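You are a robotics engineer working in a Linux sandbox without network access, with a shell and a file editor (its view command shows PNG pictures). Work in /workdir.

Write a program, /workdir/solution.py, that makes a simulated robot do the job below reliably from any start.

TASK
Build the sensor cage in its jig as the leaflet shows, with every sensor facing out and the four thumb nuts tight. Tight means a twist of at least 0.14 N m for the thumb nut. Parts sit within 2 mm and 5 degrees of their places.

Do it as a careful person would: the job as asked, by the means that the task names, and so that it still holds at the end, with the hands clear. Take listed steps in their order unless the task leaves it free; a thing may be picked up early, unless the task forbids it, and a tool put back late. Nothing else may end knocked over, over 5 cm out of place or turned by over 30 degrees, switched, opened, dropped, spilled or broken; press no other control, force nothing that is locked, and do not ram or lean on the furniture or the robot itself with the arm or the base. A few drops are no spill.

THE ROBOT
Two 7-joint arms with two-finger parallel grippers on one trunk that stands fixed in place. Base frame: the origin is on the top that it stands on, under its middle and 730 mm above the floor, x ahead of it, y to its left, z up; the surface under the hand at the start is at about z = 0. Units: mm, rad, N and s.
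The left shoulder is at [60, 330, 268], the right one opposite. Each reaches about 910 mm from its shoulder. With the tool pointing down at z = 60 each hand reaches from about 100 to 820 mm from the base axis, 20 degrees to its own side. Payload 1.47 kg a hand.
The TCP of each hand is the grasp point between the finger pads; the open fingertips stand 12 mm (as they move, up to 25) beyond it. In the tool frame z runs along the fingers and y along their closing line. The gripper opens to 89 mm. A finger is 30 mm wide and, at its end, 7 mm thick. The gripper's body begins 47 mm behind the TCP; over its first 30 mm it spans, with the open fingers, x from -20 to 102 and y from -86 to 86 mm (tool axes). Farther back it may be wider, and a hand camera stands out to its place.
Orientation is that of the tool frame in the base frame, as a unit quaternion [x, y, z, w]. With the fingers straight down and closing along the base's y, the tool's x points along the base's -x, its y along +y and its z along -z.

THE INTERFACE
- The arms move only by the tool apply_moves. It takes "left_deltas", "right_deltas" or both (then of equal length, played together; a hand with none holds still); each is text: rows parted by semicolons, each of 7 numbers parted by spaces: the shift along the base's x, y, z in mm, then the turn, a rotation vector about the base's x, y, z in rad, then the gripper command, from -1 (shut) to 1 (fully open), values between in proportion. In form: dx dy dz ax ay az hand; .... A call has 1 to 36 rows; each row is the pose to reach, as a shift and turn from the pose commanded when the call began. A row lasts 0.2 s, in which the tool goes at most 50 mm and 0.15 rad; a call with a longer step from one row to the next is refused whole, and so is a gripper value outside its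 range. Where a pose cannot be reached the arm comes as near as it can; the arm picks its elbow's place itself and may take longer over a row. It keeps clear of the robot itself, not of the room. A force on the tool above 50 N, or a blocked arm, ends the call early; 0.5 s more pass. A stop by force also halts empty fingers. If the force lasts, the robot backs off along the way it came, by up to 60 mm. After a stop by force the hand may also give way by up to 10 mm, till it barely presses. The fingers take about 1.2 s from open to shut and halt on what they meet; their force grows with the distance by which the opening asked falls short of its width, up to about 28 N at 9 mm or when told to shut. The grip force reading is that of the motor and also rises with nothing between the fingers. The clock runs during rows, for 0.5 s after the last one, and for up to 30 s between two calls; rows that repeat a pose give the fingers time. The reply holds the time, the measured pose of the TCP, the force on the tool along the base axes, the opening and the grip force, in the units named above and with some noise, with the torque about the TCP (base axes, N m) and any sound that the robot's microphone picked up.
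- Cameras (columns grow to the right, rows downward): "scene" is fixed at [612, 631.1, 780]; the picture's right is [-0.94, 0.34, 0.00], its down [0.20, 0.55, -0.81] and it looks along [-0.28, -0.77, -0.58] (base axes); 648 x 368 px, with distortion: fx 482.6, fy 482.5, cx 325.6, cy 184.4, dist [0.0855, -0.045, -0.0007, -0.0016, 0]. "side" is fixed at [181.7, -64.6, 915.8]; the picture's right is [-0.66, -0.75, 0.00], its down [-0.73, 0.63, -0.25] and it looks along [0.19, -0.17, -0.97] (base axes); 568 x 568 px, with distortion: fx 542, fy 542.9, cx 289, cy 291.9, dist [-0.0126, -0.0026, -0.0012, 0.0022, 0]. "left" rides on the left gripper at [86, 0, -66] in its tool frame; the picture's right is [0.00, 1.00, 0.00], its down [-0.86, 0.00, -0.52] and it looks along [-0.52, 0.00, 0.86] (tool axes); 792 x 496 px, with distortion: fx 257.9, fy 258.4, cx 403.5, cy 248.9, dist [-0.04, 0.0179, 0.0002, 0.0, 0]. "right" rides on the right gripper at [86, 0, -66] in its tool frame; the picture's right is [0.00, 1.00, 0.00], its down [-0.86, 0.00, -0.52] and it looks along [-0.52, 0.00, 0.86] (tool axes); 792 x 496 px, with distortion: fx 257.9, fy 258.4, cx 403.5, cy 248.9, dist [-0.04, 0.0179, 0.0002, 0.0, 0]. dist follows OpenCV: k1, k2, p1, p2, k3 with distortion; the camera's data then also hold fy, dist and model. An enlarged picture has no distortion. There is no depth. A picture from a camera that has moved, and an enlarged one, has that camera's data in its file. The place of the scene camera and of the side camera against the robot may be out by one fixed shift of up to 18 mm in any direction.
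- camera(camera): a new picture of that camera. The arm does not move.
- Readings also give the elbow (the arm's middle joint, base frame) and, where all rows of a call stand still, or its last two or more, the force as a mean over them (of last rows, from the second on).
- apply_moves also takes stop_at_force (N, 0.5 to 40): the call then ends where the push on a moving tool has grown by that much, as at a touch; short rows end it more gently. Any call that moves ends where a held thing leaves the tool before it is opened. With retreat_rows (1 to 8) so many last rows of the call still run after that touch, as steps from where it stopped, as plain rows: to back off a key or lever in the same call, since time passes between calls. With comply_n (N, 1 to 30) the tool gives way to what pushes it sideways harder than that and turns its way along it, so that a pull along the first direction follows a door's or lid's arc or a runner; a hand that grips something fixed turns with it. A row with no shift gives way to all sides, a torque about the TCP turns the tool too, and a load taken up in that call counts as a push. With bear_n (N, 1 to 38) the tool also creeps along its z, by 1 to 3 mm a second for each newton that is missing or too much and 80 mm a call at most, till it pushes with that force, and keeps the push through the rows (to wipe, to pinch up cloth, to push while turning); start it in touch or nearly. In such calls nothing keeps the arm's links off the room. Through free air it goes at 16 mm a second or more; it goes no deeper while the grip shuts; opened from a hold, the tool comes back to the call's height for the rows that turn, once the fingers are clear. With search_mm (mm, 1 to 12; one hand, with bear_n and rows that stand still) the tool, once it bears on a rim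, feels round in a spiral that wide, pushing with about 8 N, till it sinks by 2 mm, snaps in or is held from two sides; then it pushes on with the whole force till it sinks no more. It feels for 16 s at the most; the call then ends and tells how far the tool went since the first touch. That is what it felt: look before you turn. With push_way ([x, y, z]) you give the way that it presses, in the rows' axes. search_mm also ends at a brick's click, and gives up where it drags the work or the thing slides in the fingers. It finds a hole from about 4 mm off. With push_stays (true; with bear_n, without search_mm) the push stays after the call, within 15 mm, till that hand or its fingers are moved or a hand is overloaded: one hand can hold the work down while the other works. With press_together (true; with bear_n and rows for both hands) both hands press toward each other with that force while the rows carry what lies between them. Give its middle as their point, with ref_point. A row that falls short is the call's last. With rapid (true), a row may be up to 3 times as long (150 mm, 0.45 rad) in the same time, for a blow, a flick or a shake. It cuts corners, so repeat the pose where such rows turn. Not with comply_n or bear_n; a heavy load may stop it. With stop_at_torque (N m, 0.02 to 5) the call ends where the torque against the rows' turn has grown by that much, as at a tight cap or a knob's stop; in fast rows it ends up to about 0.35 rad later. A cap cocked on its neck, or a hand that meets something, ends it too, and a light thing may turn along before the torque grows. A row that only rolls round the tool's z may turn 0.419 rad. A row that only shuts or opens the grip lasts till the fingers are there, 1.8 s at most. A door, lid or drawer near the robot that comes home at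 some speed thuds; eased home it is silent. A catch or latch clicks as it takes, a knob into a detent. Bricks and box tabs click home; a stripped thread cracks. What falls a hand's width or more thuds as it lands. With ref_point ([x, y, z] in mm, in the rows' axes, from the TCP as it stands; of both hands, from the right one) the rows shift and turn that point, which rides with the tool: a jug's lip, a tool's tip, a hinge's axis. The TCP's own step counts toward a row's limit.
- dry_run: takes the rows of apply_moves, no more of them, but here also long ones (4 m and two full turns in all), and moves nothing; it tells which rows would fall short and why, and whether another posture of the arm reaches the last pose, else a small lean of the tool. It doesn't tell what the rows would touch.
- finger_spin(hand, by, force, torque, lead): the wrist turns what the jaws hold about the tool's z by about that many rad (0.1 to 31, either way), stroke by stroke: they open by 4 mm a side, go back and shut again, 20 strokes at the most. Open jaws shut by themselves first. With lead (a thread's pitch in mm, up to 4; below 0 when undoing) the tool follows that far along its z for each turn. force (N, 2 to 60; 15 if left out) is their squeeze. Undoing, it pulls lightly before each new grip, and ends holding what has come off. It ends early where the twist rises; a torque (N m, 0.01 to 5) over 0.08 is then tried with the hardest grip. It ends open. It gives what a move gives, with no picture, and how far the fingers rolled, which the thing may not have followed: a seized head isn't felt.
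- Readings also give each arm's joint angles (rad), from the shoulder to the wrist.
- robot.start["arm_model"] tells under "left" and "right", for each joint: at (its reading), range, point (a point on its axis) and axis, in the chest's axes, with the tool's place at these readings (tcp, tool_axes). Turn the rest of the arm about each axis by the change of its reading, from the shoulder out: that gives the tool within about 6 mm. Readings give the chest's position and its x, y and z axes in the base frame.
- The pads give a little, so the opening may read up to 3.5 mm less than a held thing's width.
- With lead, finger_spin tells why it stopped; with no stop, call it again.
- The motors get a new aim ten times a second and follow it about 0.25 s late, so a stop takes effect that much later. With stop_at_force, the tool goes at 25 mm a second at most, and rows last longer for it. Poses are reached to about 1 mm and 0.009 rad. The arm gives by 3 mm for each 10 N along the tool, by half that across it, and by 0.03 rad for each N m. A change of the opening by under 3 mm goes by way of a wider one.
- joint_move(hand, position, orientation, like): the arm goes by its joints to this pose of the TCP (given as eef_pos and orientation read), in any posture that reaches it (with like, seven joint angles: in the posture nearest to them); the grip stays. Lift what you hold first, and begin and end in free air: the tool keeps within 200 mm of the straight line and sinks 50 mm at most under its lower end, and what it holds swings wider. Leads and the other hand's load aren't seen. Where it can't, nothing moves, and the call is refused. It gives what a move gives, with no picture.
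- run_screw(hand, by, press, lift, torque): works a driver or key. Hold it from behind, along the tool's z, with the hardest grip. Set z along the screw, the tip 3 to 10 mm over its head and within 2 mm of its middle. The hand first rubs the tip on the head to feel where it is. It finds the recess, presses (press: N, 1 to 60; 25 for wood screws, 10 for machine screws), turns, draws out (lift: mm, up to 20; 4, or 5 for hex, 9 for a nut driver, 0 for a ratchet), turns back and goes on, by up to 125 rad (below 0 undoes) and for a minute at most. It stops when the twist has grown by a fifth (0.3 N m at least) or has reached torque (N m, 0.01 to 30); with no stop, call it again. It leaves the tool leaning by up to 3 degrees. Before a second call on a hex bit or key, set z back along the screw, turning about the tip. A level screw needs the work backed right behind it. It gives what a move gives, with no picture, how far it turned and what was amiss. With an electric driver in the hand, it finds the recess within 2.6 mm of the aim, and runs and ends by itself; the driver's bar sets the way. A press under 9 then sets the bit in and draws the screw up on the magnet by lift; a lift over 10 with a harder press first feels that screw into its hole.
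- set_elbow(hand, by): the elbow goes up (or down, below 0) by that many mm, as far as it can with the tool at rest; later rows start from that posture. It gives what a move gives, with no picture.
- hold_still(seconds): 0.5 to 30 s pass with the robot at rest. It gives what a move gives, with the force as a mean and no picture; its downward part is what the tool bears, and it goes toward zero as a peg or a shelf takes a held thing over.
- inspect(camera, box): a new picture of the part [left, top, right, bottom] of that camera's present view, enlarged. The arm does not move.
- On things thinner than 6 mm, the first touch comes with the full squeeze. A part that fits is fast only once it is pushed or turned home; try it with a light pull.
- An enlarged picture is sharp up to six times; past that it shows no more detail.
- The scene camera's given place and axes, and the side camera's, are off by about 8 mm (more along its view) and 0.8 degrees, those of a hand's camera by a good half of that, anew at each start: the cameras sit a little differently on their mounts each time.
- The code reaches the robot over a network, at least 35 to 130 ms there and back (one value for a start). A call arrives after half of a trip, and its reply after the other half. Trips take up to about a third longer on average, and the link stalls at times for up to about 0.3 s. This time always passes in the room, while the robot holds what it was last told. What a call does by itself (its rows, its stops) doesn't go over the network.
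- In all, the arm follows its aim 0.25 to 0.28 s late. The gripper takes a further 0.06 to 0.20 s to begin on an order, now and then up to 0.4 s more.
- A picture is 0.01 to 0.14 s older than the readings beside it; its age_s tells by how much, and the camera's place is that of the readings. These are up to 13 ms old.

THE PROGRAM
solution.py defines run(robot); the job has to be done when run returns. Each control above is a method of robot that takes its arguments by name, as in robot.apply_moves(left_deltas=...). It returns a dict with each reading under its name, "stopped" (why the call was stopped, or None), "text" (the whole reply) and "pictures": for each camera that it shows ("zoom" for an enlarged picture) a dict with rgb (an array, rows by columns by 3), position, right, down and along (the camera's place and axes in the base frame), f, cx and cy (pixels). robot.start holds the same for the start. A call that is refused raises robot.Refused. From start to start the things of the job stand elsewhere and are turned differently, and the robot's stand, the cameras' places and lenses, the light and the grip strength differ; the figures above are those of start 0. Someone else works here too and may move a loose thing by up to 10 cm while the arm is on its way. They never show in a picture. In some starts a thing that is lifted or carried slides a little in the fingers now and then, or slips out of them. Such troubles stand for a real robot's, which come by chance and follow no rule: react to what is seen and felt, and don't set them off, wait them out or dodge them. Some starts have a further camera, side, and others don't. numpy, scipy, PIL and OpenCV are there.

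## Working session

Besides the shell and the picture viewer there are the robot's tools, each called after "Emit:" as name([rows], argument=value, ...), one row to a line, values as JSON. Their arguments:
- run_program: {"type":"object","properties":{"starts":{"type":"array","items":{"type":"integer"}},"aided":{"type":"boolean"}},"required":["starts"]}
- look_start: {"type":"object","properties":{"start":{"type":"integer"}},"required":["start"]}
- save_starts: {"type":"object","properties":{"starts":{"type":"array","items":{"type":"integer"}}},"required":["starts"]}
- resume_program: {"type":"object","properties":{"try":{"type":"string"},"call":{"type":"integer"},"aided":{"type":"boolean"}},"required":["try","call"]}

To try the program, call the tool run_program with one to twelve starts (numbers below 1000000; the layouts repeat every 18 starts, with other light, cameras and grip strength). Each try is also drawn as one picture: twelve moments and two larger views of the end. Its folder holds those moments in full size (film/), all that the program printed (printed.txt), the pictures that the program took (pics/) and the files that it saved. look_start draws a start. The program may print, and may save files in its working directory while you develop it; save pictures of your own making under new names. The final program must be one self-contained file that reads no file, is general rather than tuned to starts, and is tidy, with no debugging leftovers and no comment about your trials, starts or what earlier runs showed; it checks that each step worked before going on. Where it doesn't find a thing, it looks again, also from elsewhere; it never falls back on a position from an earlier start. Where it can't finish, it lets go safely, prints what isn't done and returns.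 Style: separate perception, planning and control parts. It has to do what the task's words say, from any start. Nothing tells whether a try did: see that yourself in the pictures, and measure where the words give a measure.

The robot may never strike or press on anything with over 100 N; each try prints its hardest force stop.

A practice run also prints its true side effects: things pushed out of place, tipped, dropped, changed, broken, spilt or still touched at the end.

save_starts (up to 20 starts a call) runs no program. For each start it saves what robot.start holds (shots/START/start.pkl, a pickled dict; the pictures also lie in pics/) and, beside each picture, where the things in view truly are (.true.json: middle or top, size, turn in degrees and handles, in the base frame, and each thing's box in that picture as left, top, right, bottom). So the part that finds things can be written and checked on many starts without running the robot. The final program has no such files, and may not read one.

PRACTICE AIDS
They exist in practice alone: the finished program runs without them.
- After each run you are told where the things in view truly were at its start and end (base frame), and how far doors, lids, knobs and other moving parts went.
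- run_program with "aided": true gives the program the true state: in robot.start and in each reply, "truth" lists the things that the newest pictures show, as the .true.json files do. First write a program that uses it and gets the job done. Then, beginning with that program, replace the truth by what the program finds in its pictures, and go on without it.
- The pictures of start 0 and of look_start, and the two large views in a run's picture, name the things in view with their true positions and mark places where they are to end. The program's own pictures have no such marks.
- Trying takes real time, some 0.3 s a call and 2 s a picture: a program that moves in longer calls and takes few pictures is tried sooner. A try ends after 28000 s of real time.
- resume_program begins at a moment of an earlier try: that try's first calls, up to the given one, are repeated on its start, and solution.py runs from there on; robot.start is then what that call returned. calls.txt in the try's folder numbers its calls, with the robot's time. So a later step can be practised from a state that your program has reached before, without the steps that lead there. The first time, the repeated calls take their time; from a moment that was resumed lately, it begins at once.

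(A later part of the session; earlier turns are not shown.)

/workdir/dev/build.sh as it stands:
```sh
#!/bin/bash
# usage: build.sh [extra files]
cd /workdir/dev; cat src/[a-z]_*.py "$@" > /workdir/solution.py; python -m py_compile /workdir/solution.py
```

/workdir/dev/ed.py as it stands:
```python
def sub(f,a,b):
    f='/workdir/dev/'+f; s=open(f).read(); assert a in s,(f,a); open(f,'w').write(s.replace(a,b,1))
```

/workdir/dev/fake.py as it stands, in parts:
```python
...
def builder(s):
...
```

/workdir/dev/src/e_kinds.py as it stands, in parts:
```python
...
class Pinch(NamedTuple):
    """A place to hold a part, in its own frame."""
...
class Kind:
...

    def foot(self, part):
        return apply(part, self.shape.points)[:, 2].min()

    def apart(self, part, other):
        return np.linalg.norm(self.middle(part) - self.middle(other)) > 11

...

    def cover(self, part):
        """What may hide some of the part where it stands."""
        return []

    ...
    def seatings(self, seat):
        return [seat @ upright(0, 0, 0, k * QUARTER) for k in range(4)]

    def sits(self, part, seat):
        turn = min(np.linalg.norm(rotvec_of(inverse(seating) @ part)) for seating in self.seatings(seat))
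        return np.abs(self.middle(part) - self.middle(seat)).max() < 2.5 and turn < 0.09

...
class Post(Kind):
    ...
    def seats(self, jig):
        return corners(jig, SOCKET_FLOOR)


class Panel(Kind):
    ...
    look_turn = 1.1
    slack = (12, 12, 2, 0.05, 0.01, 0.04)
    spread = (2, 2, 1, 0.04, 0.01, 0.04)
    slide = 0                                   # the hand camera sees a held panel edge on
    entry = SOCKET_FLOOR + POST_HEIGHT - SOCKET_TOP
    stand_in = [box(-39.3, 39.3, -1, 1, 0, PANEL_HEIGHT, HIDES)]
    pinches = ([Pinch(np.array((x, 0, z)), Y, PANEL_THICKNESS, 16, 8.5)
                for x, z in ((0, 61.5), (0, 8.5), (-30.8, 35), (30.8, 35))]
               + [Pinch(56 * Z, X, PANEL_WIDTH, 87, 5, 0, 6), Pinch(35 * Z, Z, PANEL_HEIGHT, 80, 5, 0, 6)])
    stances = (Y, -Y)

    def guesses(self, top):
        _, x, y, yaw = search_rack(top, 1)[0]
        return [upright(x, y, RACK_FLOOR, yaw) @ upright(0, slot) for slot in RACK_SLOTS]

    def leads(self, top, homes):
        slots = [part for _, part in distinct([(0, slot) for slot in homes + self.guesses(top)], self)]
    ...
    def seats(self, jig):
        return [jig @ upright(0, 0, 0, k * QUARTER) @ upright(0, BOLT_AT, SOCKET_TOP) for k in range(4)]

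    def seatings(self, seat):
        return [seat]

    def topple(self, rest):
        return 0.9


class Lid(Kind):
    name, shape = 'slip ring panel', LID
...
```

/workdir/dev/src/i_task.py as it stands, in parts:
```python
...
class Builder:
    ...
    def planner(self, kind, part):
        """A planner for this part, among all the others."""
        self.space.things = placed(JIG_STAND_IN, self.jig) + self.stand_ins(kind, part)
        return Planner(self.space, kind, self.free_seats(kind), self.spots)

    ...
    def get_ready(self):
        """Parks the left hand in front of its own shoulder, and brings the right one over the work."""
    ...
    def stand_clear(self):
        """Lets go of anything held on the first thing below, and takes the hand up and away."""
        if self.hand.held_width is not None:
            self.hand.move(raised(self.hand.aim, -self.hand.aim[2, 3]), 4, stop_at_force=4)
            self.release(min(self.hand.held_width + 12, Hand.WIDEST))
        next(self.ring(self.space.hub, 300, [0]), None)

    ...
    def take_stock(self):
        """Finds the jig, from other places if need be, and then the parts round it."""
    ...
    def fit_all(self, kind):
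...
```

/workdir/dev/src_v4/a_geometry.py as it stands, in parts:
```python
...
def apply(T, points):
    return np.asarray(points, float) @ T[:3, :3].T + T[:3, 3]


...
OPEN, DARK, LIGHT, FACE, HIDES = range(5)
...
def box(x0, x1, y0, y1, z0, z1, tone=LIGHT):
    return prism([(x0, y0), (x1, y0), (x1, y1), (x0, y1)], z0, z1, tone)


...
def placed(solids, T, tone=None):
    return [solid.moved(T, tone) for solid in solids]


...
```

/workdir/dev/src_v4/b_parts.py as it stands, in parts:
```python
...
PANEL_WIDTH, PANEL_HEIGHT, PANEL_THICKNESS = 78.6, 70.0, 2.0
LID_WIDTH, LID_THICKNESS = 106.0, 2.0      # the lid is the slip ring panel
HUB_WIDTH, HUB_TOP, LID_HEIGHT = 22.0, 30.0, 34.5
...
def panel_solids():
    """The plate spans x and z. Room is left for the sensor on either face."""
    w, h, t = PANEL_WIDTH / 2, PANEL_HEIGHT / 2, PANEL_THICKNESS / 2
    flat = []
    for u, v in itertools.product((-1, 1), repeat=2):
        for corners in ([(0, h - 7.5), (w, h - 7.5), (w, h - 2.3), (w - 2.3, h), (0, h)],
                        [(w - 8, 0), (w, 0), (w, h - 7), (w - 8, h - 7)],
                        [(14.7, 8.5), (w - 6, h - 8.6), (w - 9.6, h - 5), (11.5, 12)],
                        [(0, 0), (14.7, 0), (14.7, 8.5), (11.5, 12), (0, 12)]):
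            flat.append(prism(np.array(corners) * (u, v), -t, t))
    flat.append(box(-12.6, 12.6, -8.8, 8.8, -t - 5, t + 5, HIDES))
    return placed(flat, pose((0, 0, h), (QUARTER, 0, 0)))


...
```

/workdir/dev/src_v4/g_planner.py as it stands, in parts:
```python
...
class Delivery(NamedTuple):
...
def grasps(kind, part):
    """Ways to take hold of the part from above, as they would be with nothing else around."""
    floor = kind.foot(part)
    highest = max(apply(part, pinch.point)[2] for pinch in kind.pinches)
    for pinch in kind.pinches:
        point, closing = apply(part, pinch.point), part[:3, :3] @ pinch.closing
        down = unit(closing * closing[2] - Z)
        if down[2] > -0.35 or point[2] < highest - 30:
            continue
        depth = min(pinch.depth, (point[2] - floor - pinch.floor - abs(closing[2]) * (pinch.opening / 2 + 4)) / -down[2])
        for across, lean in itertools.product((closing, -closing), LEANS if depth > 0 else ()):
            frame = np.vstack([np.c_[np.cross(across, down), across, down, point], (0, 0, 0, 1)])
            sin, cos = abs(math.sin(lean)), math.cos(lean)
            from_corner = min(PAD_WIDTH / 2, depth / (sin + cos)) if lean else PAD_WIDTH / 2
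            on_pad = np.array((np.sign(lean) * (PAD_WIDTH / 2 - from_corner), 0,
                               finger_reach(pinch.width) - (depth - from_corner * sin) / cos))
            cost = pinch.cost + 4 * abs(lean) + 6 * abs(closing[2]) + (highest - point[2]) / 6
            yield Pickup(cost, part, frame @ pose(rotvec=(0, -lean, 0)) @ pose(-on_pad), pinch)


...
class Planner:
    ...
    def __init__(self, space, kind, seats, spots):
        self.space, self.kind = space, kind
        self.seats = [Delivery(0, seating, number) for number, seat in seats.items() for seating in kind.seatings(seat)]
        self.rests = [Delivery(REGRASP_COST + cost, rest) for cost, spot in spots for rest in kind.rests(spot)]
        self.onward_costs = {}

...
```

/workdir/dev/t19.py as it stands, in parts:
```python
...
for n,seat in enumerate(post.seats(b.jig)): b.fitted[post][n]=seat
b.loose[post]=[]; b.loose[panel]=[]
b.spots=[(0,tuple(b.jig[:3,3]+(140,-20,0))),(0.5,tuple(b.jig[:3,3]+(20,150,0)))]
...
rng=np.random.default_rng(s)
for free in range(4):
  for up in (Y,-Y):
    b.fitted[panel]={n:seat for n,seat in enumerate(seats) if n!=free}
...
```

```bash
cd /workdir/dev; ls ../runs/022_start155/pics | grep "^45\|^48\|^42" ; W=220 ./lg 022_start155 429 465
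```

```text
421_right.json
421_right.png
423_right.json
423_right.png
425_right.json
425_right.png
427_right.json
427_right.png
451_right.json
451_right.png
453_right.json
453_right.png
455_zoom.json
455_zoom.png
457_zoom.json
457_zoom.png
483_zoom.json
483_zoom.png
 LOCATE 59 sensor panel [427, 429] [419.53 -376.23 2.1] yaw -134.4 z [-0.71 0.7 -0.] moved [-0.24 0.03 1.1] [-0.56 0.56 0.59] sup 0.51
 SENSOR 0.401
 PLAN 53.82 6.5 [419.53 -376.23 19.03] yaw 45.6 up [-0. 0.] w 70.0 [0. 0. 35.] [-0.2 -0.28 0.07 2.52 0.03 0.9 -0.94] 81s
430 1084s joint pick>approach>travel [419.7 -376.5 165.4] F [0.9 -0.3 -0.1] T [0.01 -0.01 -0.01] w 80.0 0.0 el -322 [-0.17 -0.28 0.04 2.52 0.01 0.9 -0.94] 
431 1088s apply pick>approach sf8 [418.4 -377.7 69.1] F [0.5 0.2 0.5] T [-0.01 -0.01 0.07] w 80.0 0.0 el -333 
 FIT [432] moved [-0.59 -0.93 -1.44] [0.6 -0.79 -0.17] sup 0.75
 FIT 60 [427, 429, 432] moved [-0.31 -0.14 -0.22] [0.93 -1.05 -0.24] sup 0.53
433 1090s apply pick>approach [417.4 -377.6 58.9] F [-1.1 0.2 0.2] T [0.02 0.01 -0.01] w 80.0 0.1 el -337 
434 1093s apply pick>approach sf6 [418.7 -376.7 20.] F [0.1 0.4 0.] T [-0.02 0.01 -0.01] w 80.0 0.0 el -342 
435 1094s apply pick>approach sf3 [419.2 -376.7 16.1] F [-0.1 -0.2 0.5] T [-0.01 0. 0.05] w 80.0 0.0 el -342 stopped in row 5 F
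436 1096s apply pick [425.1 -377.1 28.1] F [-2.55 0.85 7.73] T [0.07 0.24 0.01] w 27.0 4.0 el -342 stopped in row 1 (right hand): the force on the tool passed its limit at 50 N (the readings are from after the stop)
 TROUBLE pick the fingers did not shut on it
437 1098s apply pick>release [425.6 -377.2 28.2] F [-0.03 0.11 0.43] T [-0.01 -0.01 -0.01] w 80.0 0.0 el -342 
438 1100s apply pick>release [417.9 -375.4 70.4] F [0.5 -0.1 0.6] T [0.01 -0.01 0.06] w 80.0 0.2 el -330 
439 1102s apply hunt>hunt [417.3 -375.2 235.] F [0. -0.2 0.2] T [-0.02 -0.01 0.02] w 80.0 0.1 el -319 
440 1104s apply hunt>hunt [417.3 -375.2 234.9] F [0.09 0.19 0.08] T [0.03 -0.01 0.02] w 3.5 0.1 el -318 
441 1106s joint hunt>hunt>look_round>ring>travel [398.8 -363.8 240.2] F [0.2 0.4 -0.7] T [0.01 0.04 0.] w 3.5 0.1 el -317 [-0.14 -0.45 0.04 2.44 0.02 1.15 -2.51] 
443 1108s joint hunt>hunt>look_round>ring>travel [398.9 -364.3 240.] F [-0.5 0.3 -0.5] T [0.01 0. -0.03] w 3.5 0.0 el -316 [-0.15 -0.45 0.05 2.44 0.02 1.15 -1.52] 
445 1110s joint hunt>hunt>look_round>ring>travel [399.2 -364.7 239.8] F [0.5 -0.1 0.3] T [0.02 0.01 -0.01] w 3.5 0.0 el -313 [-0.17 -0.45 0.06 2.44 0.03 1.15 -0.52] 
447 1112s joint hunt>hunt>look_round>ring>travel [399.2 -364.6 240.] F [0.6 0.3 0.2] T [-0.01 0. 0.01] w 3.5 0.1 el -312 [-0.18 -0.45 0.07 2.44 0.03 1.15 0.47] 
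449 1114s joint hunt>hunt>look_round>ring>travel [399.2 -364.6 239.8] F [-0.1 0.4 0.4] T [0.01 0.02 0.03] w 3.5 0.1 el -307 [-0.2 -0.45 0.09 2.44 0.04 1.15 1.46] 
451 1117s joint hunt>hunt>look_round>ring>travel [399.2 -364.2 239.8] F [-0.2 0.1 0.5] T [0.02 0.02 -0.02] w 3.5 0.1 el -305 [-0.23 -0.45 0.12 2.44 0.05 1.15 2.45] 
 SIGHT [427. -378. 0.] z [0.7 -0.71 -0.] sup 0.78
 SIGHT [241. -299. 52.] z [0.32 -0.11 0.94] sup 0.27
 SIGHT [311. 108. 33.] z [0.02 -0.76 0.65] sup 0.46
 SIGHT [309. 78. 42.] z [-0. -0.64 0.77] sup 0.33
 SIGHT [311. 55. 47.] z [-0. -0.59 0.8] sup 0.33
 SIGHT [270. 73. 38.] z [0.02 -0.73 0.68] sup 0.30
 SIGHT [266. 111. 35.] z [-0.01 -0.82 0.58] sup 0.48
 SIGHT [324. 49. 38.] z [-0.02 -0.43 0.9] sup 0.35
 SIGHT [320. 76. 36.] z [0.08 -0.58 0.81] sup 0.33
 SIGHT [345. 28. 48.] z [0.03 -0.35 0.94] sup 0.31
 SIGHT [305. 46. 40.] z [0. -0.13 0.99] sup 0.25
 SIGHT [271. 42. 40.] z [-0. -0.28 0.96] sup 0.34
 HUNTED sensor panel [419.78 -376.26 1.] [(array([427., -378., 0.]), array([0.7, -0.7, -0.]))] 353s
=== STEP sensor panel fitted [3, 0, 2]
453 1151s joint examine>travel [413. -362.5 165.5] F [0.6 0.6 -0.3] T [0.02 0. 0.02] w 3.5 0.0 el -322 [-0.12 -0.3 0.03 2.54 0.01 0.91 -0.4] 
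455 1154s joint examine>travel [412.9 -362.7 165.4] F [0.5 0.4 -0.1] T [0.01 0. 0.03] w 3.5 0.1 el -312 [-0.25 -0.31 0.16 2.54 0.05 0.91 1.76] 
 LOCATE 61 sensor panel [454, 456] [427.11 -377.72 0.77] yaw 44.3 z [0.7 -0.72 0.01] moved [-0.07 0.07 0.59] [-0.77 0.18 -0.12] sup 0.73
 SENSOR 0.476
 PLAN 55.09 6.75 [412.61 -362.53 15.62] yaw -45.7 up [0.66 0.64] w 78.6 [0. 0. 56.] [-0.25 -0.3 0.17 2.53 0.05 0.92 0.67] 126s
457 1186s joint pick>approach>travel [412.8 -362. 165.8] F [-0.3 -1. 0.7] T [0.01 -0.02 0.] w 3.5 0.2 el -312 [-0.23 -0.3 0.14 2.54 0.04 0.92 0.68] 
458 1191s apply pick>approach sf8 [414. -361.8 66.3] F [-0.4 0.2 0.5] T [0.02 0.03 -0.02] w 86.7 0.0 el -329 
 FIT [459] moved [-0.25 -0.2 0.57] [-0.1 -1.01 0.17] sup 0.76
 FIT 62 [454, 456, 459] moved [-0.27 -0.18 0.46] [0.06 -1.15 0.06] sup 0.64
460 1193s apply pick>approach [412.3 -362.6 55.5] F [-0.1 -0.4 1.4] T [0.03 0.01 0.01] w 86.7 0.0 el -332 
461 1195s apply pick>approach sf6 [411.1 -362.9 15.4] F [-0.5 0.4 -0.6] T [-0.04 -0.02 -0.02] w 86.7 0.0 el -342 
462 1197s apply pick>approach sf3 [412. -362.8 13.6] F [-0.7 0.6 0.4] T [0. 0.01 0.02] w 86.7 0.3 el -340 stopped in row 5 F
463 1201s apply pick [416.1 -364.8 27.1] F [-3.53 -1.42 21.51] T [-0.04 0.12 -0.15] w 24.4 27.4 el -341 
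 TROUBLE pick the fingers did not shut on it
464 1204s apply pick>release [415.7 -364.7 27.4] F [0.07 0.13 0.12] T [0.01 -0.03 0.03] w 87.3 0.0 el -340 
465 1205s apply pick>release [413.3 -362.4 64.2] F [0.4 0.5 -0.8] T [-0.03 0. -0.02] w 87.3 0.0 el -330 
```

```bash
cd /workdir/dev; ls ../runs/022_start155/pics | tail -12; python - <<'E'
import cv2,numpy as np,glob
ims=[cv2.imread(f'../runs/022_start155/pics/{n}_zoom.png') for n in (455,457)]
print([i.shape for i in ims])
im=np.vstack([(255*(i/255)**0.6).astype(np.uint8) for i in ims]); cv2.imwrite('v.png',cv2.resize(im,None,fx=1.3,fy=1.3,interpolation=cv2.INTER_CUBIC))
E
```

```text
557_right.json
557_right.png
559_right.json
559_right.png
561_right.json
561_right.png
563_zoom.json
563_zoom.png
566_zoom.json
566_zoom.png
569_zoom.json
569_zoom.png
[(498, 792, 3), (498, 792, 3)]
```

View /workdir/dev/v.png

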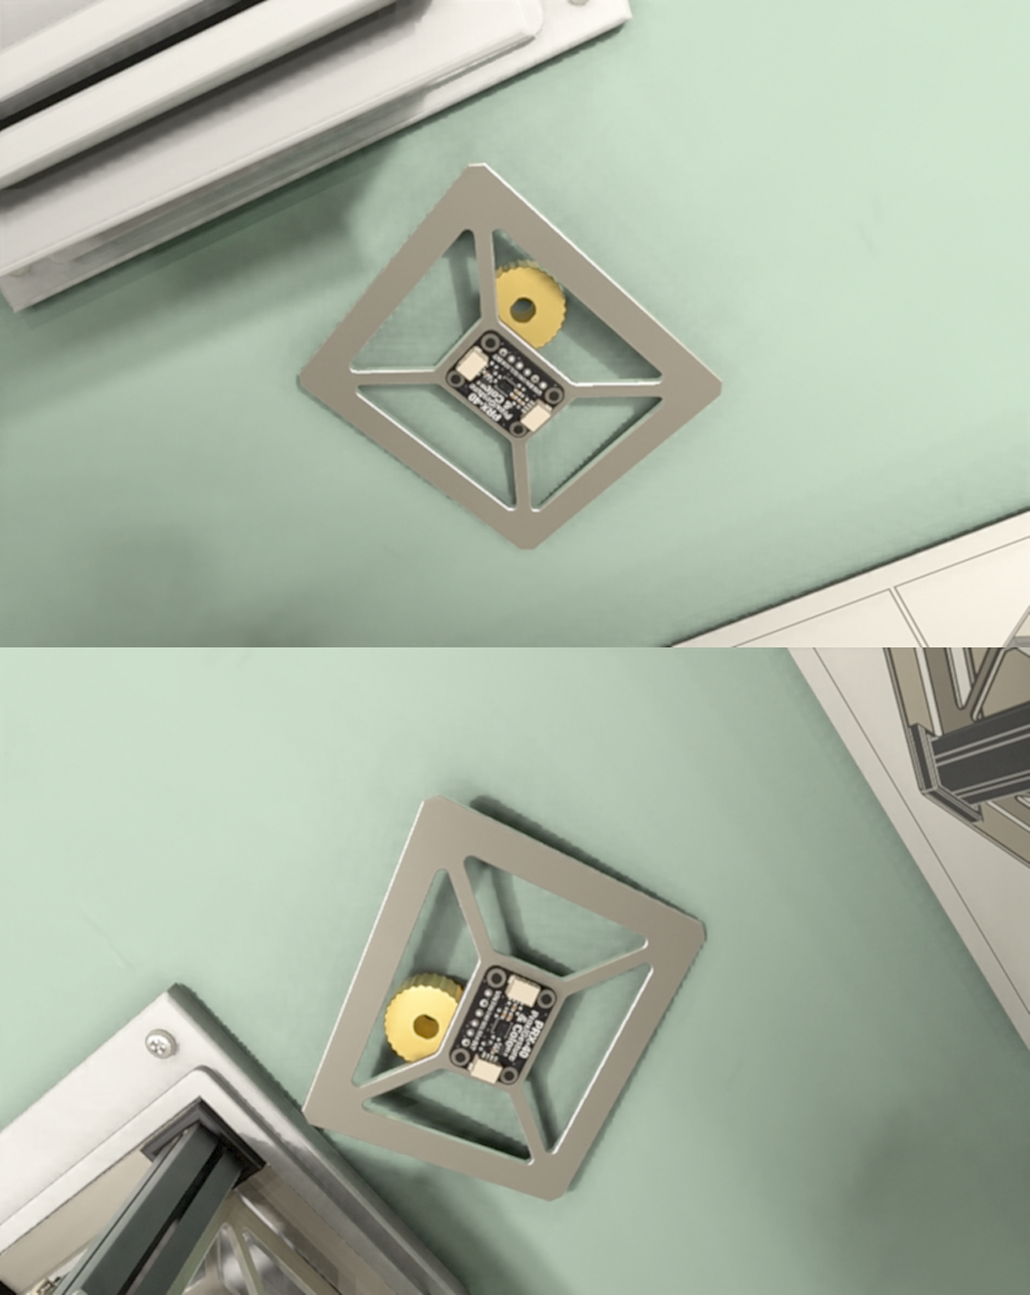

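```bash
cd /workdir/dev; export OMP_NUM_THREADS=1; cat > /tmp/e4.py <<'E'
from ed import sub
sub('src/e_kinds.py', '''               + [Pinch(56 * Z, X, PANEL_WIDTH, 87, 5, 0, 6), Pinch(35 * Z, Z, PANEL_HEIGHT, 80, 5, 0, 6)])''',
'''               + [Pinch(np.array((0, 3.5, 35)), X, SENSOR_WIDTH, 34, 1.7, 0, 3),
                  Pinch(56 * Z, X, PANEL_WIDTH, 87, 5, 0, 6), Pinch(35 * Z, Z, PANEL_HEIGHT, 80, 5, 0, 6)])''')
sub('src/b_parts.py', '''LID_WIDTH, LID_THICKNESS =''', '''SENSOR_WIDTH = 25.2
LID_WIDTH, LID_THICKNESS =''')
E
PYTHONPATH=. python /tmp/e4.py; ./build.sh; (timeout 560 python t19.py 4 > /tmp/a.txt 2>&1 &  timeout 560 python t19.py 11 > /tmp/b.txt 2>&1; wait); cat /tmp/a.txt /tmp/b.txt
```

```text
4 0 1.0 ['14.8 w25.2 lean 0.80->0.77 seat 0 off 0'] 31s
4 0 -1.0 ['19.1 w78.6 lean 0.80->0.77 seat 0 off 41'] 28s
4 1 1.0 ['33.7 w25.2 lean 1.05->0.52 seat 1 off 0'] 40s
4 1 -1.0 ['17.5 w78.6 lean 0.80->0.77 seat 1 off 41'] 25s
4 2 1.0 ['16.7 w25.2 lean 1.05->0.52 seat 2 off 0'] 34s
4 2 -1.0 ['18.8 w78.6 lean 0.30->1.27 seat 2 off 49'] 29s
4 3 1.0 ['25.9 w25.2 lean 0.00->0.00 seat None off 0', '14.3 w25.2 lean 1.05->0.52 seat 3 off 0'] 68s
4 3 -1.0 ['23.3 w78.6 lean 0.30->1.27 seat 3 off 49'] 36s
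[ 380. -106.] 0.5 [ 0.5  -0.22  0.11  2.39  0.03  0.97  0.2 ]
[ 292. -106.] 0.9 [ 0.22 -0.53  0.51  2.59  0.29  1.05  0.13]
[ 292. -194.] 0.9 [ 0.12 -0.74  0.38  2.74  0.28  1.13 -0.11]
[ 380. -194.] 0.5 [ 0.15 -0.38  0.23  2.52  0.1   1.   -0.08]
11 0 1.0 ['18.2 w78.6 lean 0.00->1.57 seat 0 off 49'] 30s
11 0 -1.0 ['17.1 w78.6 lean 0.80->0.77 seat 0 off 41'] 26s
11 1 1.0 ['54.7 w70.0 lean 0.00->0.00 seat None off 0', '50.7 w25.2 lean 0.00->0.00 seat None off -0', '50.7 w25.2 lean 0.00->0.00 seat None off -0', '50.7 w25.2 lean 0.00->0.00 seat None off -0'] 163s
11 1 -1.0 ['17.1 w78.6 lean 0.80->0.77 seat 1 off 41'] 26s
11 2 1.0 ['28.8 w70.0 lean 0.00->0.00 seat None off 0', '14.2 w25.2 lean 1.05->0.52 seat 2 off 0'] 67s
11 2 -1.0 ['18.0 w78.6 lean 0.80->0.77 seat 2 off 41'] 24s
11 3 1.0 ['18.9 w78.6 lean 0.80->0.77 seat 3 off 33'] 31s
11 3 -1.0 ['54.1 w70.0 lean 0.00->0.00 seat None off 0', '53.8 w70.0 lean 0.00->0.00 seat None off 0', '53.8 w70.0 lean 0.00->0.00 seat None off 0', '53.8 w70.0 lean 0.00->0.00 seat None off 0'] 118s
[ 330. -256.] 0.4 [ 0.41 -0.65 -0.14  2.71 -0.09  1.07 -0.04]
[ 242. -256.] 2.2 [ 0.36 -1.06  0.02  2.91  0.02  1.29 -0.03]
[ 242. -344.] 4.1 [-0.08 -1.14 -0.    2.93 -0.    1.35 -0.08]
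[ 330. -344.] 0.4 [ 0.02 -0.69 -0.07  2.74 -0.05  1.09 -0.01]
```

```bash
cd /workdir/dev; export OMP_NUM_THREADS=1; cat > /tmp/e5.py <<'E'
from ed import sub
sub('src/e_kinds.py', '''    def cover(self, part):
        return placed([box(-46''', '''    def foot(self, part):
        return min(super().foot(part), apply(part, (0, SENSOR_HEIGHT, PANEL_HEIGHT / 2))[2])

    def cover(self, part):
        return placed([box(-46''')
sub('src/b_parts.py', 'SENSOR_WIDTH = 25.2', 'SENSOR_WIDTH, SENSOR_HEIGHT = 25.2, 6.0     # the height is from the middle of the plate')
sub('src/b_parts.py', 'box(-12.6, 12.6, -8.8, 8.8, -t - 5, t + 5, HIDES)', 'box(-SENSOR_WIDTH / 2, SENSOR_WIDTH / 2, -8.8, 8.8, -SENSOR_HEIGHT, SENSOR_HEIGHT, HIDES)')
sub('src/g_planner.py', 'LEANS if depth > 0 else ()', 'LEANS if depth >= min(pinch.depth, 2.5) else ()')
sub('src/g_planner.py', '''        self.seats = [Delivery(0, seating, number) for number, seat in seats.items() for seating in kind.seatings(seat)]
''', '''        self.seats = [Delivery(kind.reserve(seat), seating, number)
                      for number, seat in seats.items() for seating in kind.seatings(seat)]
''')
sub('src/e_kinds.py', '''    def sits(self, part, seat):
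        turn''', '''    def reserve(self, seat):
        """The cost of using up a seat that is better kept till last."""
        return 0.0

    def sits(self, part, seat):
        turn''')
sub('src/e_kinds.py', '''        return [seat]

''', '''        return [seat]

    def reserve(self, seat):
        """A panel that has fallen flat goes in with the hand leaning, for which there is most room at the sides."""
        return 3 * seat[1, 1] ** 2

''')
E
PYTHONPATH=. python /tmp/e5.py; ./build.sh; sed -i 's/for free in range(4)/for free in (0,2)/; s/^b.fitted\[panel\]=dict.*/sys.exit()/' t19.py;  (for s in 4 13; do timeout 280 python t19.py $s; done > /tmp/a.txt 2>&1 &  for s in 11 8; do timeout 280 python t19.py $s; done > /tmp/b.txt 2>&1; wait); cat /tmp/a.txt /tmp/b.txt
```

```text
4 0 1.0 ['17.8 w25.2 lean 0.80->0.77 seat 0 off 0'] 12s
4 0 -1.0 ['22.2 w78.6 lean 0.80->0.77 seat 0 off 41'] 44s
4 2 1.0 ['21.6 w25.2 lean 0.80->0.77 seat 2 off 0'] 13s
4 2 -1.0 ['20.4 w78.6 lean 0.80->0.77 seat 2 off 41'] 40s
13 0 1.0 ['17.5 w25.2 lean 0.55->1.02 seat 0 off 0'] 12s
13 0 -1.0 ['22.8 w78.6 lean 0.30->1.27 seat 0 off 49'] 40s
13 2 1.0 ['32.0 w25.2 lean 0.00->0.00 seat None off -0', '18.8 w25.2 lean 1.05->0.52 seat 2 off 0'] 21s
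13 2 -1.0 ['25.0 w78.6 lean 0.30->1.27 seat 2 off 49'] 44s
11 0 1.0 ['FAIL'] 0s
11 0 -1.0 ['20.1 w78.6 lean 0.80->0.77 seat 0 off 41'] 42s
11 2 1.0 ['FAIL'] 0s
11 2 -1.0 ['20.0 w78.6 lean 0.80->0.77 seat 2 off 41'] 38s
8 0 1.0 ['FAIL'] 0s
8 0 -1.0 ['19.9 w78.6 lean 0.80->0.77 seat 0 off 41'] 37s
8 2 1.0 ['FAIL'] 0s
8 2 -1.0 ['23.0 w78.6 lean 0.30->1.27 seat 2 off 49'] 42s
```

```bash
cd /workdir/dev; export OMP_NUM_THREADS=1; python - <<'E'
from fake import *
for s in (11,8):
    b=builder(s); print(b.jig[:2,3]+(135,60),[p[:2,3] for k in b.kinds[2:] for p in b.loose[k]])
E
sed -i 's/b.loose\[post\]=\[\]; b.loose\[panel\]=\[\]/b.loose[post]=[]; b.loose[panel]=[]; b.loose[lid]=[]; b.loose[nut]=[]/; s/for up in (Y,-Y)/for up in (Y,)/' t19.py; (timeout 280 python t19.py 11 > /tmp/a.txt 2>&1 &  timeout 280 python t19.py 8 > /tmp/b.txt 2>&1; wait); cat /tmp/a.txt /tmp/b.txt
```

```text
[ 421. -240.] [array([  99., -449.]), array([ 349., -144.]), array([388., -57.]), array([ 398., -263.]), array([ 364., -416.])]
[ 471. -290.] [array([ 167., -468.]), array([ 474., -303.]), array([ 214., -350.]), array([ 227., -208.]), array([ 472., -258.])]
11 0 1.0 ['17.2 w25.2 lean 0.55->1.02 seat 0 off 0'] 15s
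11 2 1.0 ['17.5 w25.2 lean 1.05->0.52 seat 2 off 0'] 14s
8 0 1.0 ['19.3 w25.2 lean 0.55->1.02 seat 0 off 0'] 12s
8 2 1.0 ['17.2 w25.2 lean 1.05->0.52 seat 2 off 0'] 13s
```

```bash
cd /workdir/dev; cat > x8.py <<'E'
_deliver = Builder.deliver
def deliver(s, kind, planner, hold, pinch):
    n = len(s.fitted[kind])
    if isinstance(kind, Panel) and pinch.width == 2 and n >= 2 and n not in _LAID:
        _LAID.append(n)
        up = -1 if (n == 2 and s.jig[1, 3] > -200) else 1
        planner.seats = []; planner.rests = [r for r in planner.rests if r.part[2, 1] * up > 0.9]; planner.onward = lambda *a: 0
    return _deliver(s, kind, planner, hold, pinch)
_LAID = []
Builder.deliver = deliver
def _x(robot):
    b = Builder(robot); b.get_ready(); b.take_stock()
    for kind in b.kinds[:2]: b.fit_all(kind)
    b.stand_clear()
_run = _x
E
./build.sh dbg.py x8.py
```

```text
(no output)
```

Emit:
run_program(starts=[4,11,13,26])

```text
start 4: the program ran to its end; ended at 1232 s after 528 calls; force stops 0; side effects: none; picture: runs/025_start4/film.png
truly, at the start (base frame, mm): corner post middle [307.0, 34.0, 46.0], turned -85.0 degrees; sensor panel middle [413.0, -292.0, 41.0], turned -110.0 degrees; corner post middle [311.0, -14.0, 46.0], turned -85.0 degrees; sensor panel middle [447.0, -304.0, 41.0], turned -110.0 degrees; corner post middle [359.0, 38.0, 46.0], turned -85.0 degrees; sensor panel middle [481.0, -317.0, 41.0], turned -110.0 degrees; corner post middle [363.0, -10.0, 46.0], turned -85.0 degrees; sensor panel middle [515.0, -329.0, 41.0], turned -110.0 degrees; slip ring panel middle [246.0, -350.0, 17.0], turned -96.0 degrees; thumb nut middle [231.0, -138.0, 6.0], turned -45.0 degrees; thumb nut middle [304.0, -252.0, 6.0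], turned -82.0 degrees; thumb nut middle [206.0, 92.0, 6.0], turned -110.0 degrees; thumb nut middle [150.0, -265.0, 6.0], turned -156.0 degrees; panel rack middle [467.0, -312.0, 10.0], turned -110.0 degrees; cage base middle [336.0, -150.0, 52.0], turned -90.0 degrees; tape measure middle [516.0, -435.0, 33.0], turned -170.0 degrees
truly, at the end (base frame, mm): corner post middle [292.0, -106.0, 48.0], turned -92.0 degrees; sensor panel middle [334.0, -133.0, 88.0], turned -130.0 degrees; corner post middle [380.0, -194.0, 48.0], turned -89.0 degrees; sensor panel middle [336.0, -196.0, 50.0], turned 0.0 degrees; corner post middle [380.0, -106.0, 48.0], turned -88.0 degrees; sensor panel middle [289.0, -151.0, 50.0], turned -90.0 degrees; corner post middle [292.0, -194.0, 48.0], turned -91.0 degrees; sensor panel middle [382.0, -150.0, 50.0], turned 89.0 degrees; slip ring panel middle [246.0, -350.0, 17.0], turned -96.0 degrees; thumb nut middle [231.0, -138.0, 6.0], turned -45.0 degrees; thumb nut middle [304.0, -252.0, 6.0], turned -82.0 degrees; thumb nut middle [206.0, 92.0, 6.0], turned -110.0 degrees; thumb nut middle [150.0, -265.0, 6.0], turned -156.0 degrees; cage base middle [336.0, -150.0, 52.0], turned -90.0 degrees; cage leaflet middle [685.0, -148.0, 133.0], turned -86.0 degrees; panel rack middle [464.0, -311.0, 10.0], turned -110.0 degrees
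Trouble with a sensor panel: the fingers did not shut on it.
Trouble with a sensor panel: the fingers did not shut on it.
A sensor panel slipped out of the fingers.
Trouble with a sensor panel: it is not where it was expected.
Trouble with a sensor panel: it is not where it was expected.
Trouble with a sensor panel: the fingers did not shut on it.
Trouble with a sensor panel: it is not where it was expected.
Trouble with a sensor panel: it is not where it was expected.
st recent call last):
  File "solution.py", line 2131, in run
    try: _run(_Spy(robot))
         ~~~~^^^^^^^^^^^^^
  File "solution.py", line 2147, in _x
    for kind in b.kinds[:2]: b.fit_all(kind)
                             ~~~~~~~~~^^^^^^
  File "solution.py", line 1977, in fit_all
    raise Trouble(f'a {kind.name} could not be fitted')
<run_path>.Trouble: a sensor panel could not be fitted

real 1847 s; cpu 787 troubles 10

start 11: the program ran to its end; ended at 1954 s after 724 calls; force stops 0; side effects: none; picture: runs/025_start11/film.png
truly, at the start (base frame, mm): corner post middle [204.0, -104.0, 46.0], turned -67.0 degrees; sensor panel middle [282.0, -508.0, 41.0], turned -86.0 degrees; corner post middle [223.0, -149.0, 46.0], turned -67.0 degrees; sensor panel middle [318.0, -506.0, 41.0], turned -86.0 degrees; corner post middle [252.0, -84.0, 46.0], turned -67.0 degrees; sensor panel middle [354.0, -504.0, 41.0], turned -86.0 degrees; corner post middle [270.0, -129.0, 46.0], turned -67.0 degrees; sensor panel middle [390.0, -501.0, 41.0], turned -86.0 degrees; slip ring panel middle [99.0, -449.0, 17.0], turned 178.0 degrees; thumb nut middle [349.0, -144.0, 6.0], turned 98.0 degrees; thumb nut middle [388.0, -57.0, 6.0], turned -18.0 degrees; thumb nut middle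 [398.0, -263.0, 6.0], turned -64.0 degrees; thumb nut middle [364.0, -416.0, 6.0], turned 121.0 degrees; motor driver module middle [357.0, 38.0, 21.0], turned 0.0 degrees; purple blade fuse middle [291.0, 38.0, 19.0], turned -90.0 degrees; gyro module middle [357.0, 92.0, 15.0], turned -90.0 degrees
truly, at the end (base frame, mm): corner post middle [330.0, -344.0, 48.0], turned -92.0 degrees; sensor panel middle [282.0, -509.0, 41.0], turned -86.0 degrees; corner post middle [242.0, -256.0, 48.0], turned 180.0 degrees; sensor panel middle [411.0, -177.0, 3.0], turned 0.0 degrees; corner post middle [243.0, -344.0, 48.0], turned -92.0 degrees; sensor panel middle [240.0, -300.0, 50.0], turned -90.0 degrees; corner post middle [330.0, -255.0, 48.0], turned -91.0 degrees; sensor panel middle [333.0, -300.0, 50.0], turned 91.0 degrees; slip ring panel middle [99.0, -449.0, 17.0], turned 178.0 degrees; thumb nut middle [349.0, -144.0, 6.0], turned 98.0 degrees; thumb nut middle [388.0, -57.0, 6.0], turned -18.0 degrees; thumb nut middle [398.0, -263.0, 6.0], turned -64.0 degrees; thumb nut middle [364.0, -416.0, 6.0], turned 121.0 degrees; cage base middle [286.0, -300.0, 52.0], turned -90.0 degrees; motor driver module middle [357.0, 38.0, 21.0], turned 0.0 degrees; cage leaflet middle [602.0, -293.0, 133.0], turned -87.0 degrees
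A corner post slipped out of the fingers.
Trouble with a corner post: the fingers did not get there.
Trouble with a corner post: the fingers did not get there.
Trouble with a corner post: the fingers did not get there.
Putting the corner post back: it does not go in.
A corner post slipped out of the fingers.
A corner post slipped out of the fingers.
Trouble with a sensor panel: the fingers did not shut on it.
Trouble with a sensor panel: the fingers did not shut on it.
Trouble with a sensor panel: the fingers did not shut on it.
Trouble with a sensor panel: the fingers did not shut on it.
Trouble with a sensor panel: the fingers did not shut on it.
Trouble with a sensor panel: the fingers did not shut on it.
Trouble with a sensor panel: the fingers did not shut on it.
Trouble with a sensor panel: the fingers did not shut on it.
st recent call last):
  File "solution.py", line 2131, in run
    try: _run(_Spy(robot))
         ~~~~^^^^^^^^^^^^^
  File "solution.py", line 2147, in _x
    for kind in b.kinds[:2]: b.fit_all(kind)
                             ~~~~~~~~~^^^^^^
  File "solution.py", line 1977, in fit_all
    raise Trouble(f'a {kind.name} could not be fitted')
<run_path>.Trouble: a sensor panel could not be fitted

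real 2854 s; cpu 1467 troubles 16

start 13: the program ran to its end; ended at 1647 s after 650 calls; force stops 0; side effects: none; picture: runs/025_start13/film.png
truly, at the start (base frame, mm): corner post middle [220.0, -169.0, 46.0], turned -71.0 degrees; sensor panel middle [332.0, -472.0, 41.0], turned -96.0 degrees; corner post middle [235.0, -214.0, 46.0], turned -71.0 degrees; sensor panel middle [368.0, -476.0, 41.0], turned -96.0 degrees; corner post middle [269.0, -152.0, 46.0], turned -71.0 degrees; sensor panel middle [404.0, -480.0, 41.0], turned -96.0 degrees; corner post middle [284.0, -198.0, 46.0], turned -71.0 degrees; sensor panel middle [440.0, -484.0, 41.0], turned -96.0 degrees; slip ring panel middle [6.0, -526.0, 17.0], turned -130.0 degrees; thumb nut middle [366.0, -350.0, 6.0], turned -20.0 degrees; thumb nut middle [31.0, -238.0, 6.0], turned -100.0 degrees; thumb nut middle [427.0, -224.0, 6.0], turned 168.0 degrees; thumb nut middle [362.0, -188.0, 6.0], turned -126.0 degrees; panel rack middle [389.0, -478.0, 10.0], turned -96.0 degrees; tape measure middle [416.0, -635.0, 33.0], turned -170.0 degrees; cage leaflet middle [593.0, -338.0, 133.0], turned -91.0 degrees
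truly, at the end (base frame, mm): corner post middle [280.0, -394.0, 48.0], turned -92.0 degrees; sensor panel middle [244.0, -500.0, 3.0], turned -90.0 degrees; corner post middle [280.0, -306.0, 48.0], turned -89.0 degrees; sensor panel middle [236.0, -396.0, 50.0], turned 0.0 degrees; corner post middle [192.0, -306.0, 48.0], turned -90.0 degrees; sensor panel middle [235.0, -304.0, 50.0], turned -180.0 degrees; corner post middle [192.0, -394.0, 48.0], turned -89.0 degrees; sensor panel middle [282.0, -350.0, 50.0], turned 90.0 degrees; slip ring panel middle [6.0, -526.0, 17.0], turned -130.0 degrees; thumb nut middle [366.0, -350.0, 6.0], turned -20.0 degrees; thumb nut middle [31.0, -238.0, 6.0], turned -100.0 degrees; thumb nut middle [427.0, -224.0, 6.0], turned 168.0 degrees; thumb nut middle [362.0, -188.0, 6.0], turned -126.0 degrees; panel rack middle [388.0, -478.0, 10.0], turned -96.0 degrees; cage base middle [236.0, -350.0, 52.0], turned -90.0 degrees; tape measure middle [416.0, -635.0, 33.0], turned -170.0 degrees
st recent call last):
  File "solution.py", line 2131, in run
    try: _run(_Spy(robot))
         ~~~~^^^^^^^^^^^^^
  File "solution.py", line 2147, in _x
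    for kind in b.kinds[:2]: b.fit_all(kind)
                             ~~~~~~~~~^^^^^^
  File "solution.py", line 1977, in fit_all
    raise Trouble(f'a {kind.name} could not be fitted')
<run_path>.Trouble: a sensor panel could not be fitted

real 1803 s; cpu 518 troubles 1

start 26: the program ran to its end; ended at 1113 s after 448 calls; force stops 0; side effects: none; picture: runs/025_start26/film.png
truly, at the start (base frame, mm): corner post middle [420.0, -146.0, 46.0], turned -97.0 degrees; sensor panel middle [327.0, -563.0, 41.0], turned -83.0 degrees; corner post middle [414.0, -194.0, 46.0], turned -97.0 degrees; sensor panel middle [363.0, -558.0, 41.0], turned -83.0 degrees; corner post middle [471.0, -152.0, 46.0], turned -97.0 degrees; sensor panel middle [398.0, -554.0, 41.0], turned -83.0 degrees; corner post middle [466.0, -200.0, 46.0], turned -97.0 degrees; sensor panel middle [434.0, -549.0, 41.0], turned -83.0 degrees; slip ring panel middle [167.0, -468.0, 17.0], turned -167.0 degrees; thumb nut middle [474.0, -303.0, 6.0], turned 66.0 degrees; thumb nut middle [214.0, -350.0, 6.0], turned -106.0 degrees; thumb nut middle [227.0, -208.0, 6.0], turned 157.0 degrees; thumb nut middle [472.0, -258.0, 6.0], turned -152.0 degrees; panel rack middle [384.0, -555.0, 10.0], turned -83.0 degrees; cage base middle [336.0, -350.0, 52.0], turned -90.0 degrees; tape measure middle [516.0, -635.0, 33.0], turned -170.0 degrees
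truly, at the end (base frame, mm): corner post middle [292.0, -306.0, 48.0], turned -88.0 degrees; sensor panel middle [327.0, -564.0, 41.0], turned -82.0 degrees; corner post middle [292.0, -394.0, 48.0], turned -92.0 degrees; sensor panel middle [478.0, -391.0, 3.0], turned 1.0 degrees; corner post middle [380.0, -394.0, 48.0], turned -92.0 degrees; sensor panel middle [290.0, -350.0, 50.0], turned -90.0 degrees; corner post middle [380.0, -306.0, 48.0], turned -88.0 degrees; sensor panel middle [383.0, -350.0, 50.0], turned 90.0 degrees; slip ring panel middle [167.0, -468.0, 17.0], turned -167.0 degrees; thumb nut middle [474.0, -303.0, 6.0], turned 66.0 degrees; thumb nut middle [214.0, -350.0, 6.0], turned -106.0 degrees; thumb nut middle [227.0, -208.0, 6.0], turned 157.0 degrees; thumb nut middle [472.0, -258.0, 6.0], turned -152.0 degrees; cage leaflet middle [656.0, -345.0, 133.0], turned -87.0 degrees; cage base middle [336.0, -350.0, 52.0], turned -90.0 degrees; panel rack middle [382.0, -556.0, 10.0], turned -82.0 degrees
Trouble with a sensor panel: the fingers did not shut on it.
Trouble with a sensor panel: the fingers did not shut on it.
Trouble with a sensor panel: the fingers did not shut on it.
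Trouble with a sensor panel: the fingers did not shut on it.
Trouble with a sensor panel: the fingers did not shut on it.
Trouble with a sensor panel: the fingers did not shut on it.
Trouble with a sensor panel: the fingers did not shut on it.
st recent call last):
  File "solution.py", line 2131, in run
    try: _run(_Spy(robot))
         ~~~~^^^^^^^^^^^^^
  File "solution.py", line 2147, in _x
    for kind in b.kinds[:2]: b.fit_all(kind)
                             ~~~~~~~~~^^^^^^
  File "solution.py", line 1977, in fit_all
    raise Trouble(f'a {kind.name} could not be fitted')
<run_path>.Trouble: a sensor panel could not be fitted

real 1682 s; cpu 752 troubles 8
```

```bash
cd /workdir/dev; W=170 ./tr 025_start26 3 1 | head -24; grep -n -B5 -A1 "TROUBLE pick the" ../runs/025_start26/log.txt | sed -E 's/ +/ /g' | grep -v FIT | cut -c1-170 | head -40
```

```text
=== STEP sensor panel fitted [3, 1]
 LOCATE 34 sensor panel [239, 241] [278. -477.94 3.95] yaw 88.8 z [1. -0.02 0.02] moved [4.01 0.23 2.95] [-3.07 -1.26 -1.19] sup 0.56
 PLAN 18.58 5.1 [271.4 -476.19 34.05] yaw -2.2 up [16.99 2.56] w 25.2 [0. 3.5 35.] [-0.65 -0.43 0.21 2.6 -0.09 1.21 -0.4] 58s
 TROUBLE pick the fingers did not shut on it
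 HUNTED sensor panel [273.99 -478.17 1.] [(([278., -478., 3.]), ([1., -0., 0.])), (([331., -564., 41.]), ([0., 0., 1.]))] 100s
--
=== STEP sensor panel fitted [3, 1]
 LOCATE 39 sensor panel [287, 289] [478.93 -391.82 1.25] yaw -179.8 z [-0. 1. -0.] moved [-1.06 0.35 0.25] [-0.19 -0.97 0.21] sup 0.70
 PLAN 15.77 7.64 [478.39 -384.78 31.5] yaw -90.8 up [-0.83 41.1] w 25.2 [0. 3.5 35.] [0.34 0.08 -0.01 2.24 -0.81 1.25 2.34] 33s
 TROUBLE pick the fingers did not shut on it
 HUNTED sensor panel [479.99 -392.17 1.] [(([477., -392., 0.]), ([-0., 1., 0.])), (([330., -563., 40.]), ([0., 0., 1.]))] 127s
=== STEP sensor panel fitted [3, 1]
 LOCATE 41 sensor panel [314, 316] [477.51 -392.23 0.47] yaw -179.2 z [-0.01 1. 0.] moved [0.04 -0.54 0.26] [-0.38 -0.68 -0.03] sup 0.69
 PLAN 18.79 8.34 [477.81 -392.45 31.58] yaw -89.6 up [0.85 -29.94] w 25.2 [0. 3.5 35.] [-0.65 0.12 0.21 2.11 0.49 1.23 0.88] 19s
 TROUBLE pick the fingers did not shut on it
 HUNTED sensor panel [477.47 -391.69 0.21] [(([477., -391., 1.]), ([-0., 1., 0.])), (([330., -563., 39.]), ([-0., -0., 1.]))] 92s
=== STEP sensor panel fitted [3, 1]
 LOCATE 43 sensor panel [341, 343] [477.01 -391.88 0.41] yaw -179.3 z [-0.01 1. 0.02] moved [-0.24 -0.73 -0.12] [0.56 -1.26 -0.19] sup 0.63
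 PLAN 18.95 10.14 [477.14 -391.74 31.52] yaw 90.9 up [-0.17 29.95] w 25.2 [0. 3.5 35.] [0.2 -0.03 -0.03 2.3 -0.63 1.06 -1.05] 31s
 TROUBLE pick the fingers did not shut on it
 HUNTED sensor panel [477.25 -391.15 0.53] [(([477., -391., 1.]), ([-0., 1., 0.])), (([330., -563., 40.]), ([0., 0., 1.]))] 99s
=== STEP sensor panel fitted [3, 1]
 LOCATE 45 sensor panel [368, 370] [476.85 -391.37 1.38] yaw -179.3 z [-0.01 1. -0.] moved [0.17 0.01 0.71] [-0.69 -0.34 -0.07] sup 0.67
 PLAN 23.86 17.33 [477.1 -377.94 29.] yaw -87.8 up [-0.19 49.7] w 25.2 [0. 3.5 35.] [0.87 0.26 -0.44 2.16 -0.83 1.39 2.41] 32s
325-245 488s apply pick>approach [ 283. -472.5 72.1] F [-0.2 0. 0.3] T [0. 0. 0.02] w 34.1 0.0 el -316 
326-246 491s apply pick>approach {'stop_at_force': 6} [ 271.3 -475.4 33.9] F [ 0.4 0.6 -0.1] T [0.02 0. 0.04] w 34.1 0.1 el -333 
327-247 493s apply pick>approach {'stop_at_force': 3} [ 271.8 -476. 29.2] F [-0.6 -0.6 0.6] T [-0.02 0.01 0.01] w 34.1 0.1 el -342 stopped in row 7 (right hand): the forc
328-248 495s apply pick [ 271.9 -476. 29.6] F [-0.26 0.29 1.35] T [ 0.01 -0.04 0.02] w 30.2 28.0 el -339 
329: TROUBLE pick the fingers did not shut on it
330-249 496s apply pick>release [ 271.9 -476. 29.5] F [-0.1 -0.11 0.13] T [-0.02 -0.04 -0.02] w 33.9 0.0 el -339 
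--
401-293 642s apply pick>approach [ 477.3 -356.7 59.8] F [-0.3 0.3 -0.1] T [0.03 0. 0. ] w 33.8 0.1 el -288 
402-294 645s apply pick>approach {'stop_at_force': 6} [ 478.3 -385.1 31.7] F [ 0.3 -0.3 0.3] T [ 0.01 0.01 -0.02] w 33.8 0.1 el -292 
403-295 647s apply pick>approach {'stop_at_force': 3} [ 478. -383.3 28.3] F [-0.3 -0.6 0.5] T [-0.04 0. -0.02] w 33.8 0.1 el -290 stopped in row 5 (right hand): the force
404-296 648s apply pick [ 478.1 -383.2 28.5] F [-0.28 0.23 0.7 ] T [-0.03 0.04 0.01] w 30.0 27.7 el -290 
405: TROUBLE pick the fingers did not shut on it
406-297 650s apply pick>release [ 478. -383.2 28.4] F [0.23 0.08 0.26] T [-0.03 -0.01 0.02] w 33.7 0.0 el -290 
--
448-320 729s apply pick>approach [ 478.4 -414. 65.3] F [-0.8 -0.1 -0.6] T [-0.01 0.02 0.01] w 33.7 0.0 el -398 
449-321 732s apply pick>approach {'stop_at_force': 6} [ 478. -392.6 33. ] F [-0.1 0.2 0.1] T [ 0. 0.01 -0.02] w 33.7 0.0 el -400 
450-322 734s apply pick>approach {'stop_at_force': 3} [ 477.9 -392.4 29. ] F [0.4 0.2 0. ] T [-0.01 0.01 -0.01] w 33.7 0.4 el -402 stopped in row 6 (right hand): the forc
451-323 735s apply pick [ 477.9 -392.4 29.2] F [-0.35 -0.3 1.3 ] T [ 0.01 0.01 -0.01] w 30.2 28.1 el -402 
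452: TROUBLE pick the fingers did not shut on it
453-324 737s apply pick>release [ 477.2 -391.7 29.3] F [0.03 0.08 0.3 ] T [-0.02 0. -0.01] w 33.7 0.1 el -403 
--
495-347 820s apply pick>approach [ 475. -372. 65.4] F [-0.5 0.3 0.1] T [0.01 0.02 0. ] w 34.2 0.1 el -321 
496-348 823s apply pick>approach {'stop_at_force': 6} [ 475.8 -392.2 32.4] F [-0.3 0.6 -0.2] T [ 0.01 0.04 -0.03] w 34.2 0.1 el -324 
497-349 825s apply pick>approach {'stop_at_force': 3} [ 476.9 -391.5 29.3] F [0.3 0.6 0. ] T [-0.02 0.01 0. ] w 34.2 0.1 el -325 stopped in row 6 (right hand): the force 
498-350 826s apply pick [ 476.1 -391.8 29.5] F [-0.58 0.12 1.18] T [ 0.03 -0.01 0.02] w 29.7 27.2 el -326 
499: TROUBLE pick the fingers did not shut on it
500-351 828s apply pick>release [ 476.1 -391.8 29.4] F [-0.41 0.03 0.19] T [ 0.02 -0.03 0. ] w 34.2 0.1 el -326 
--
543-375 911s apply pick>approach [ 476.9 -342.2 48.1] F [ 0.4 -0.3 0.7] T [ 0.01 0.01 -0.01] w 34.3 0.1 el -203 
544-376 914s apply pick>approach {'stop_at_force': 6} [ 476.8 -378. 28.5] F [-0.3 -0.3 0.1] T [-0.02 -0.01 0. ] w 34.3 0.1 el -209 
545-377 916s apply pick>approach {'stop_at_force': 3} [ 477.5 -377.8 25.4] F [-0.3 0.8 -0.1] T [ 0. 0.06 -0.02] w 34.3 0.1 el -206 stopped in row 6 (right hand): the forc
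546-378 918s apply pick [ 477.6 -377.8 25.6] F [0.18 0.06 0.45] T [ 0.01 0.02 -0.02] w 29.8 27.7 el -206 
547: TROUBLE pick the fingers did not shut on it
548-379 919s apply pick>release [ 477.6 -377.8 25.5] F [0.27 0.06 0.19] T [ 0.01 0. -0.01] w 33.6 0.0 el -206 
--
590-402 1000s apply pick>approach [ 477. -386.8 68.9] F [ 0.4 -0.5 0.6] T [ 0. -0.01 -0.01] w 33.7 0.1 el -333 
591-403 1004s apply pick>approach {'stop_at_force': 6} [ 477.6 -397.5 32.9] F [0. 0.3 0.7] T [-0.01 0.02 -0.01] w 33.7 0.1 el -337 
592-404 1005s apply pick>approach {'stop_at_force': 3} [ 477. -399.2 28.6] F [0.2 0.1 0.6] T [-0.02 0.01 0.03] w 33.7 0.0 el -337 stopped in row 6 (right hand): the force
593-405 1007s apply pick [ 477.1 -399.2 28.9] F [ 0.28 -0.18 0.81] T [ 0.03 0. -0.04] w 29.6 27.9 el -337 
594: TROUBLE pick the fingers did not shut on it
```

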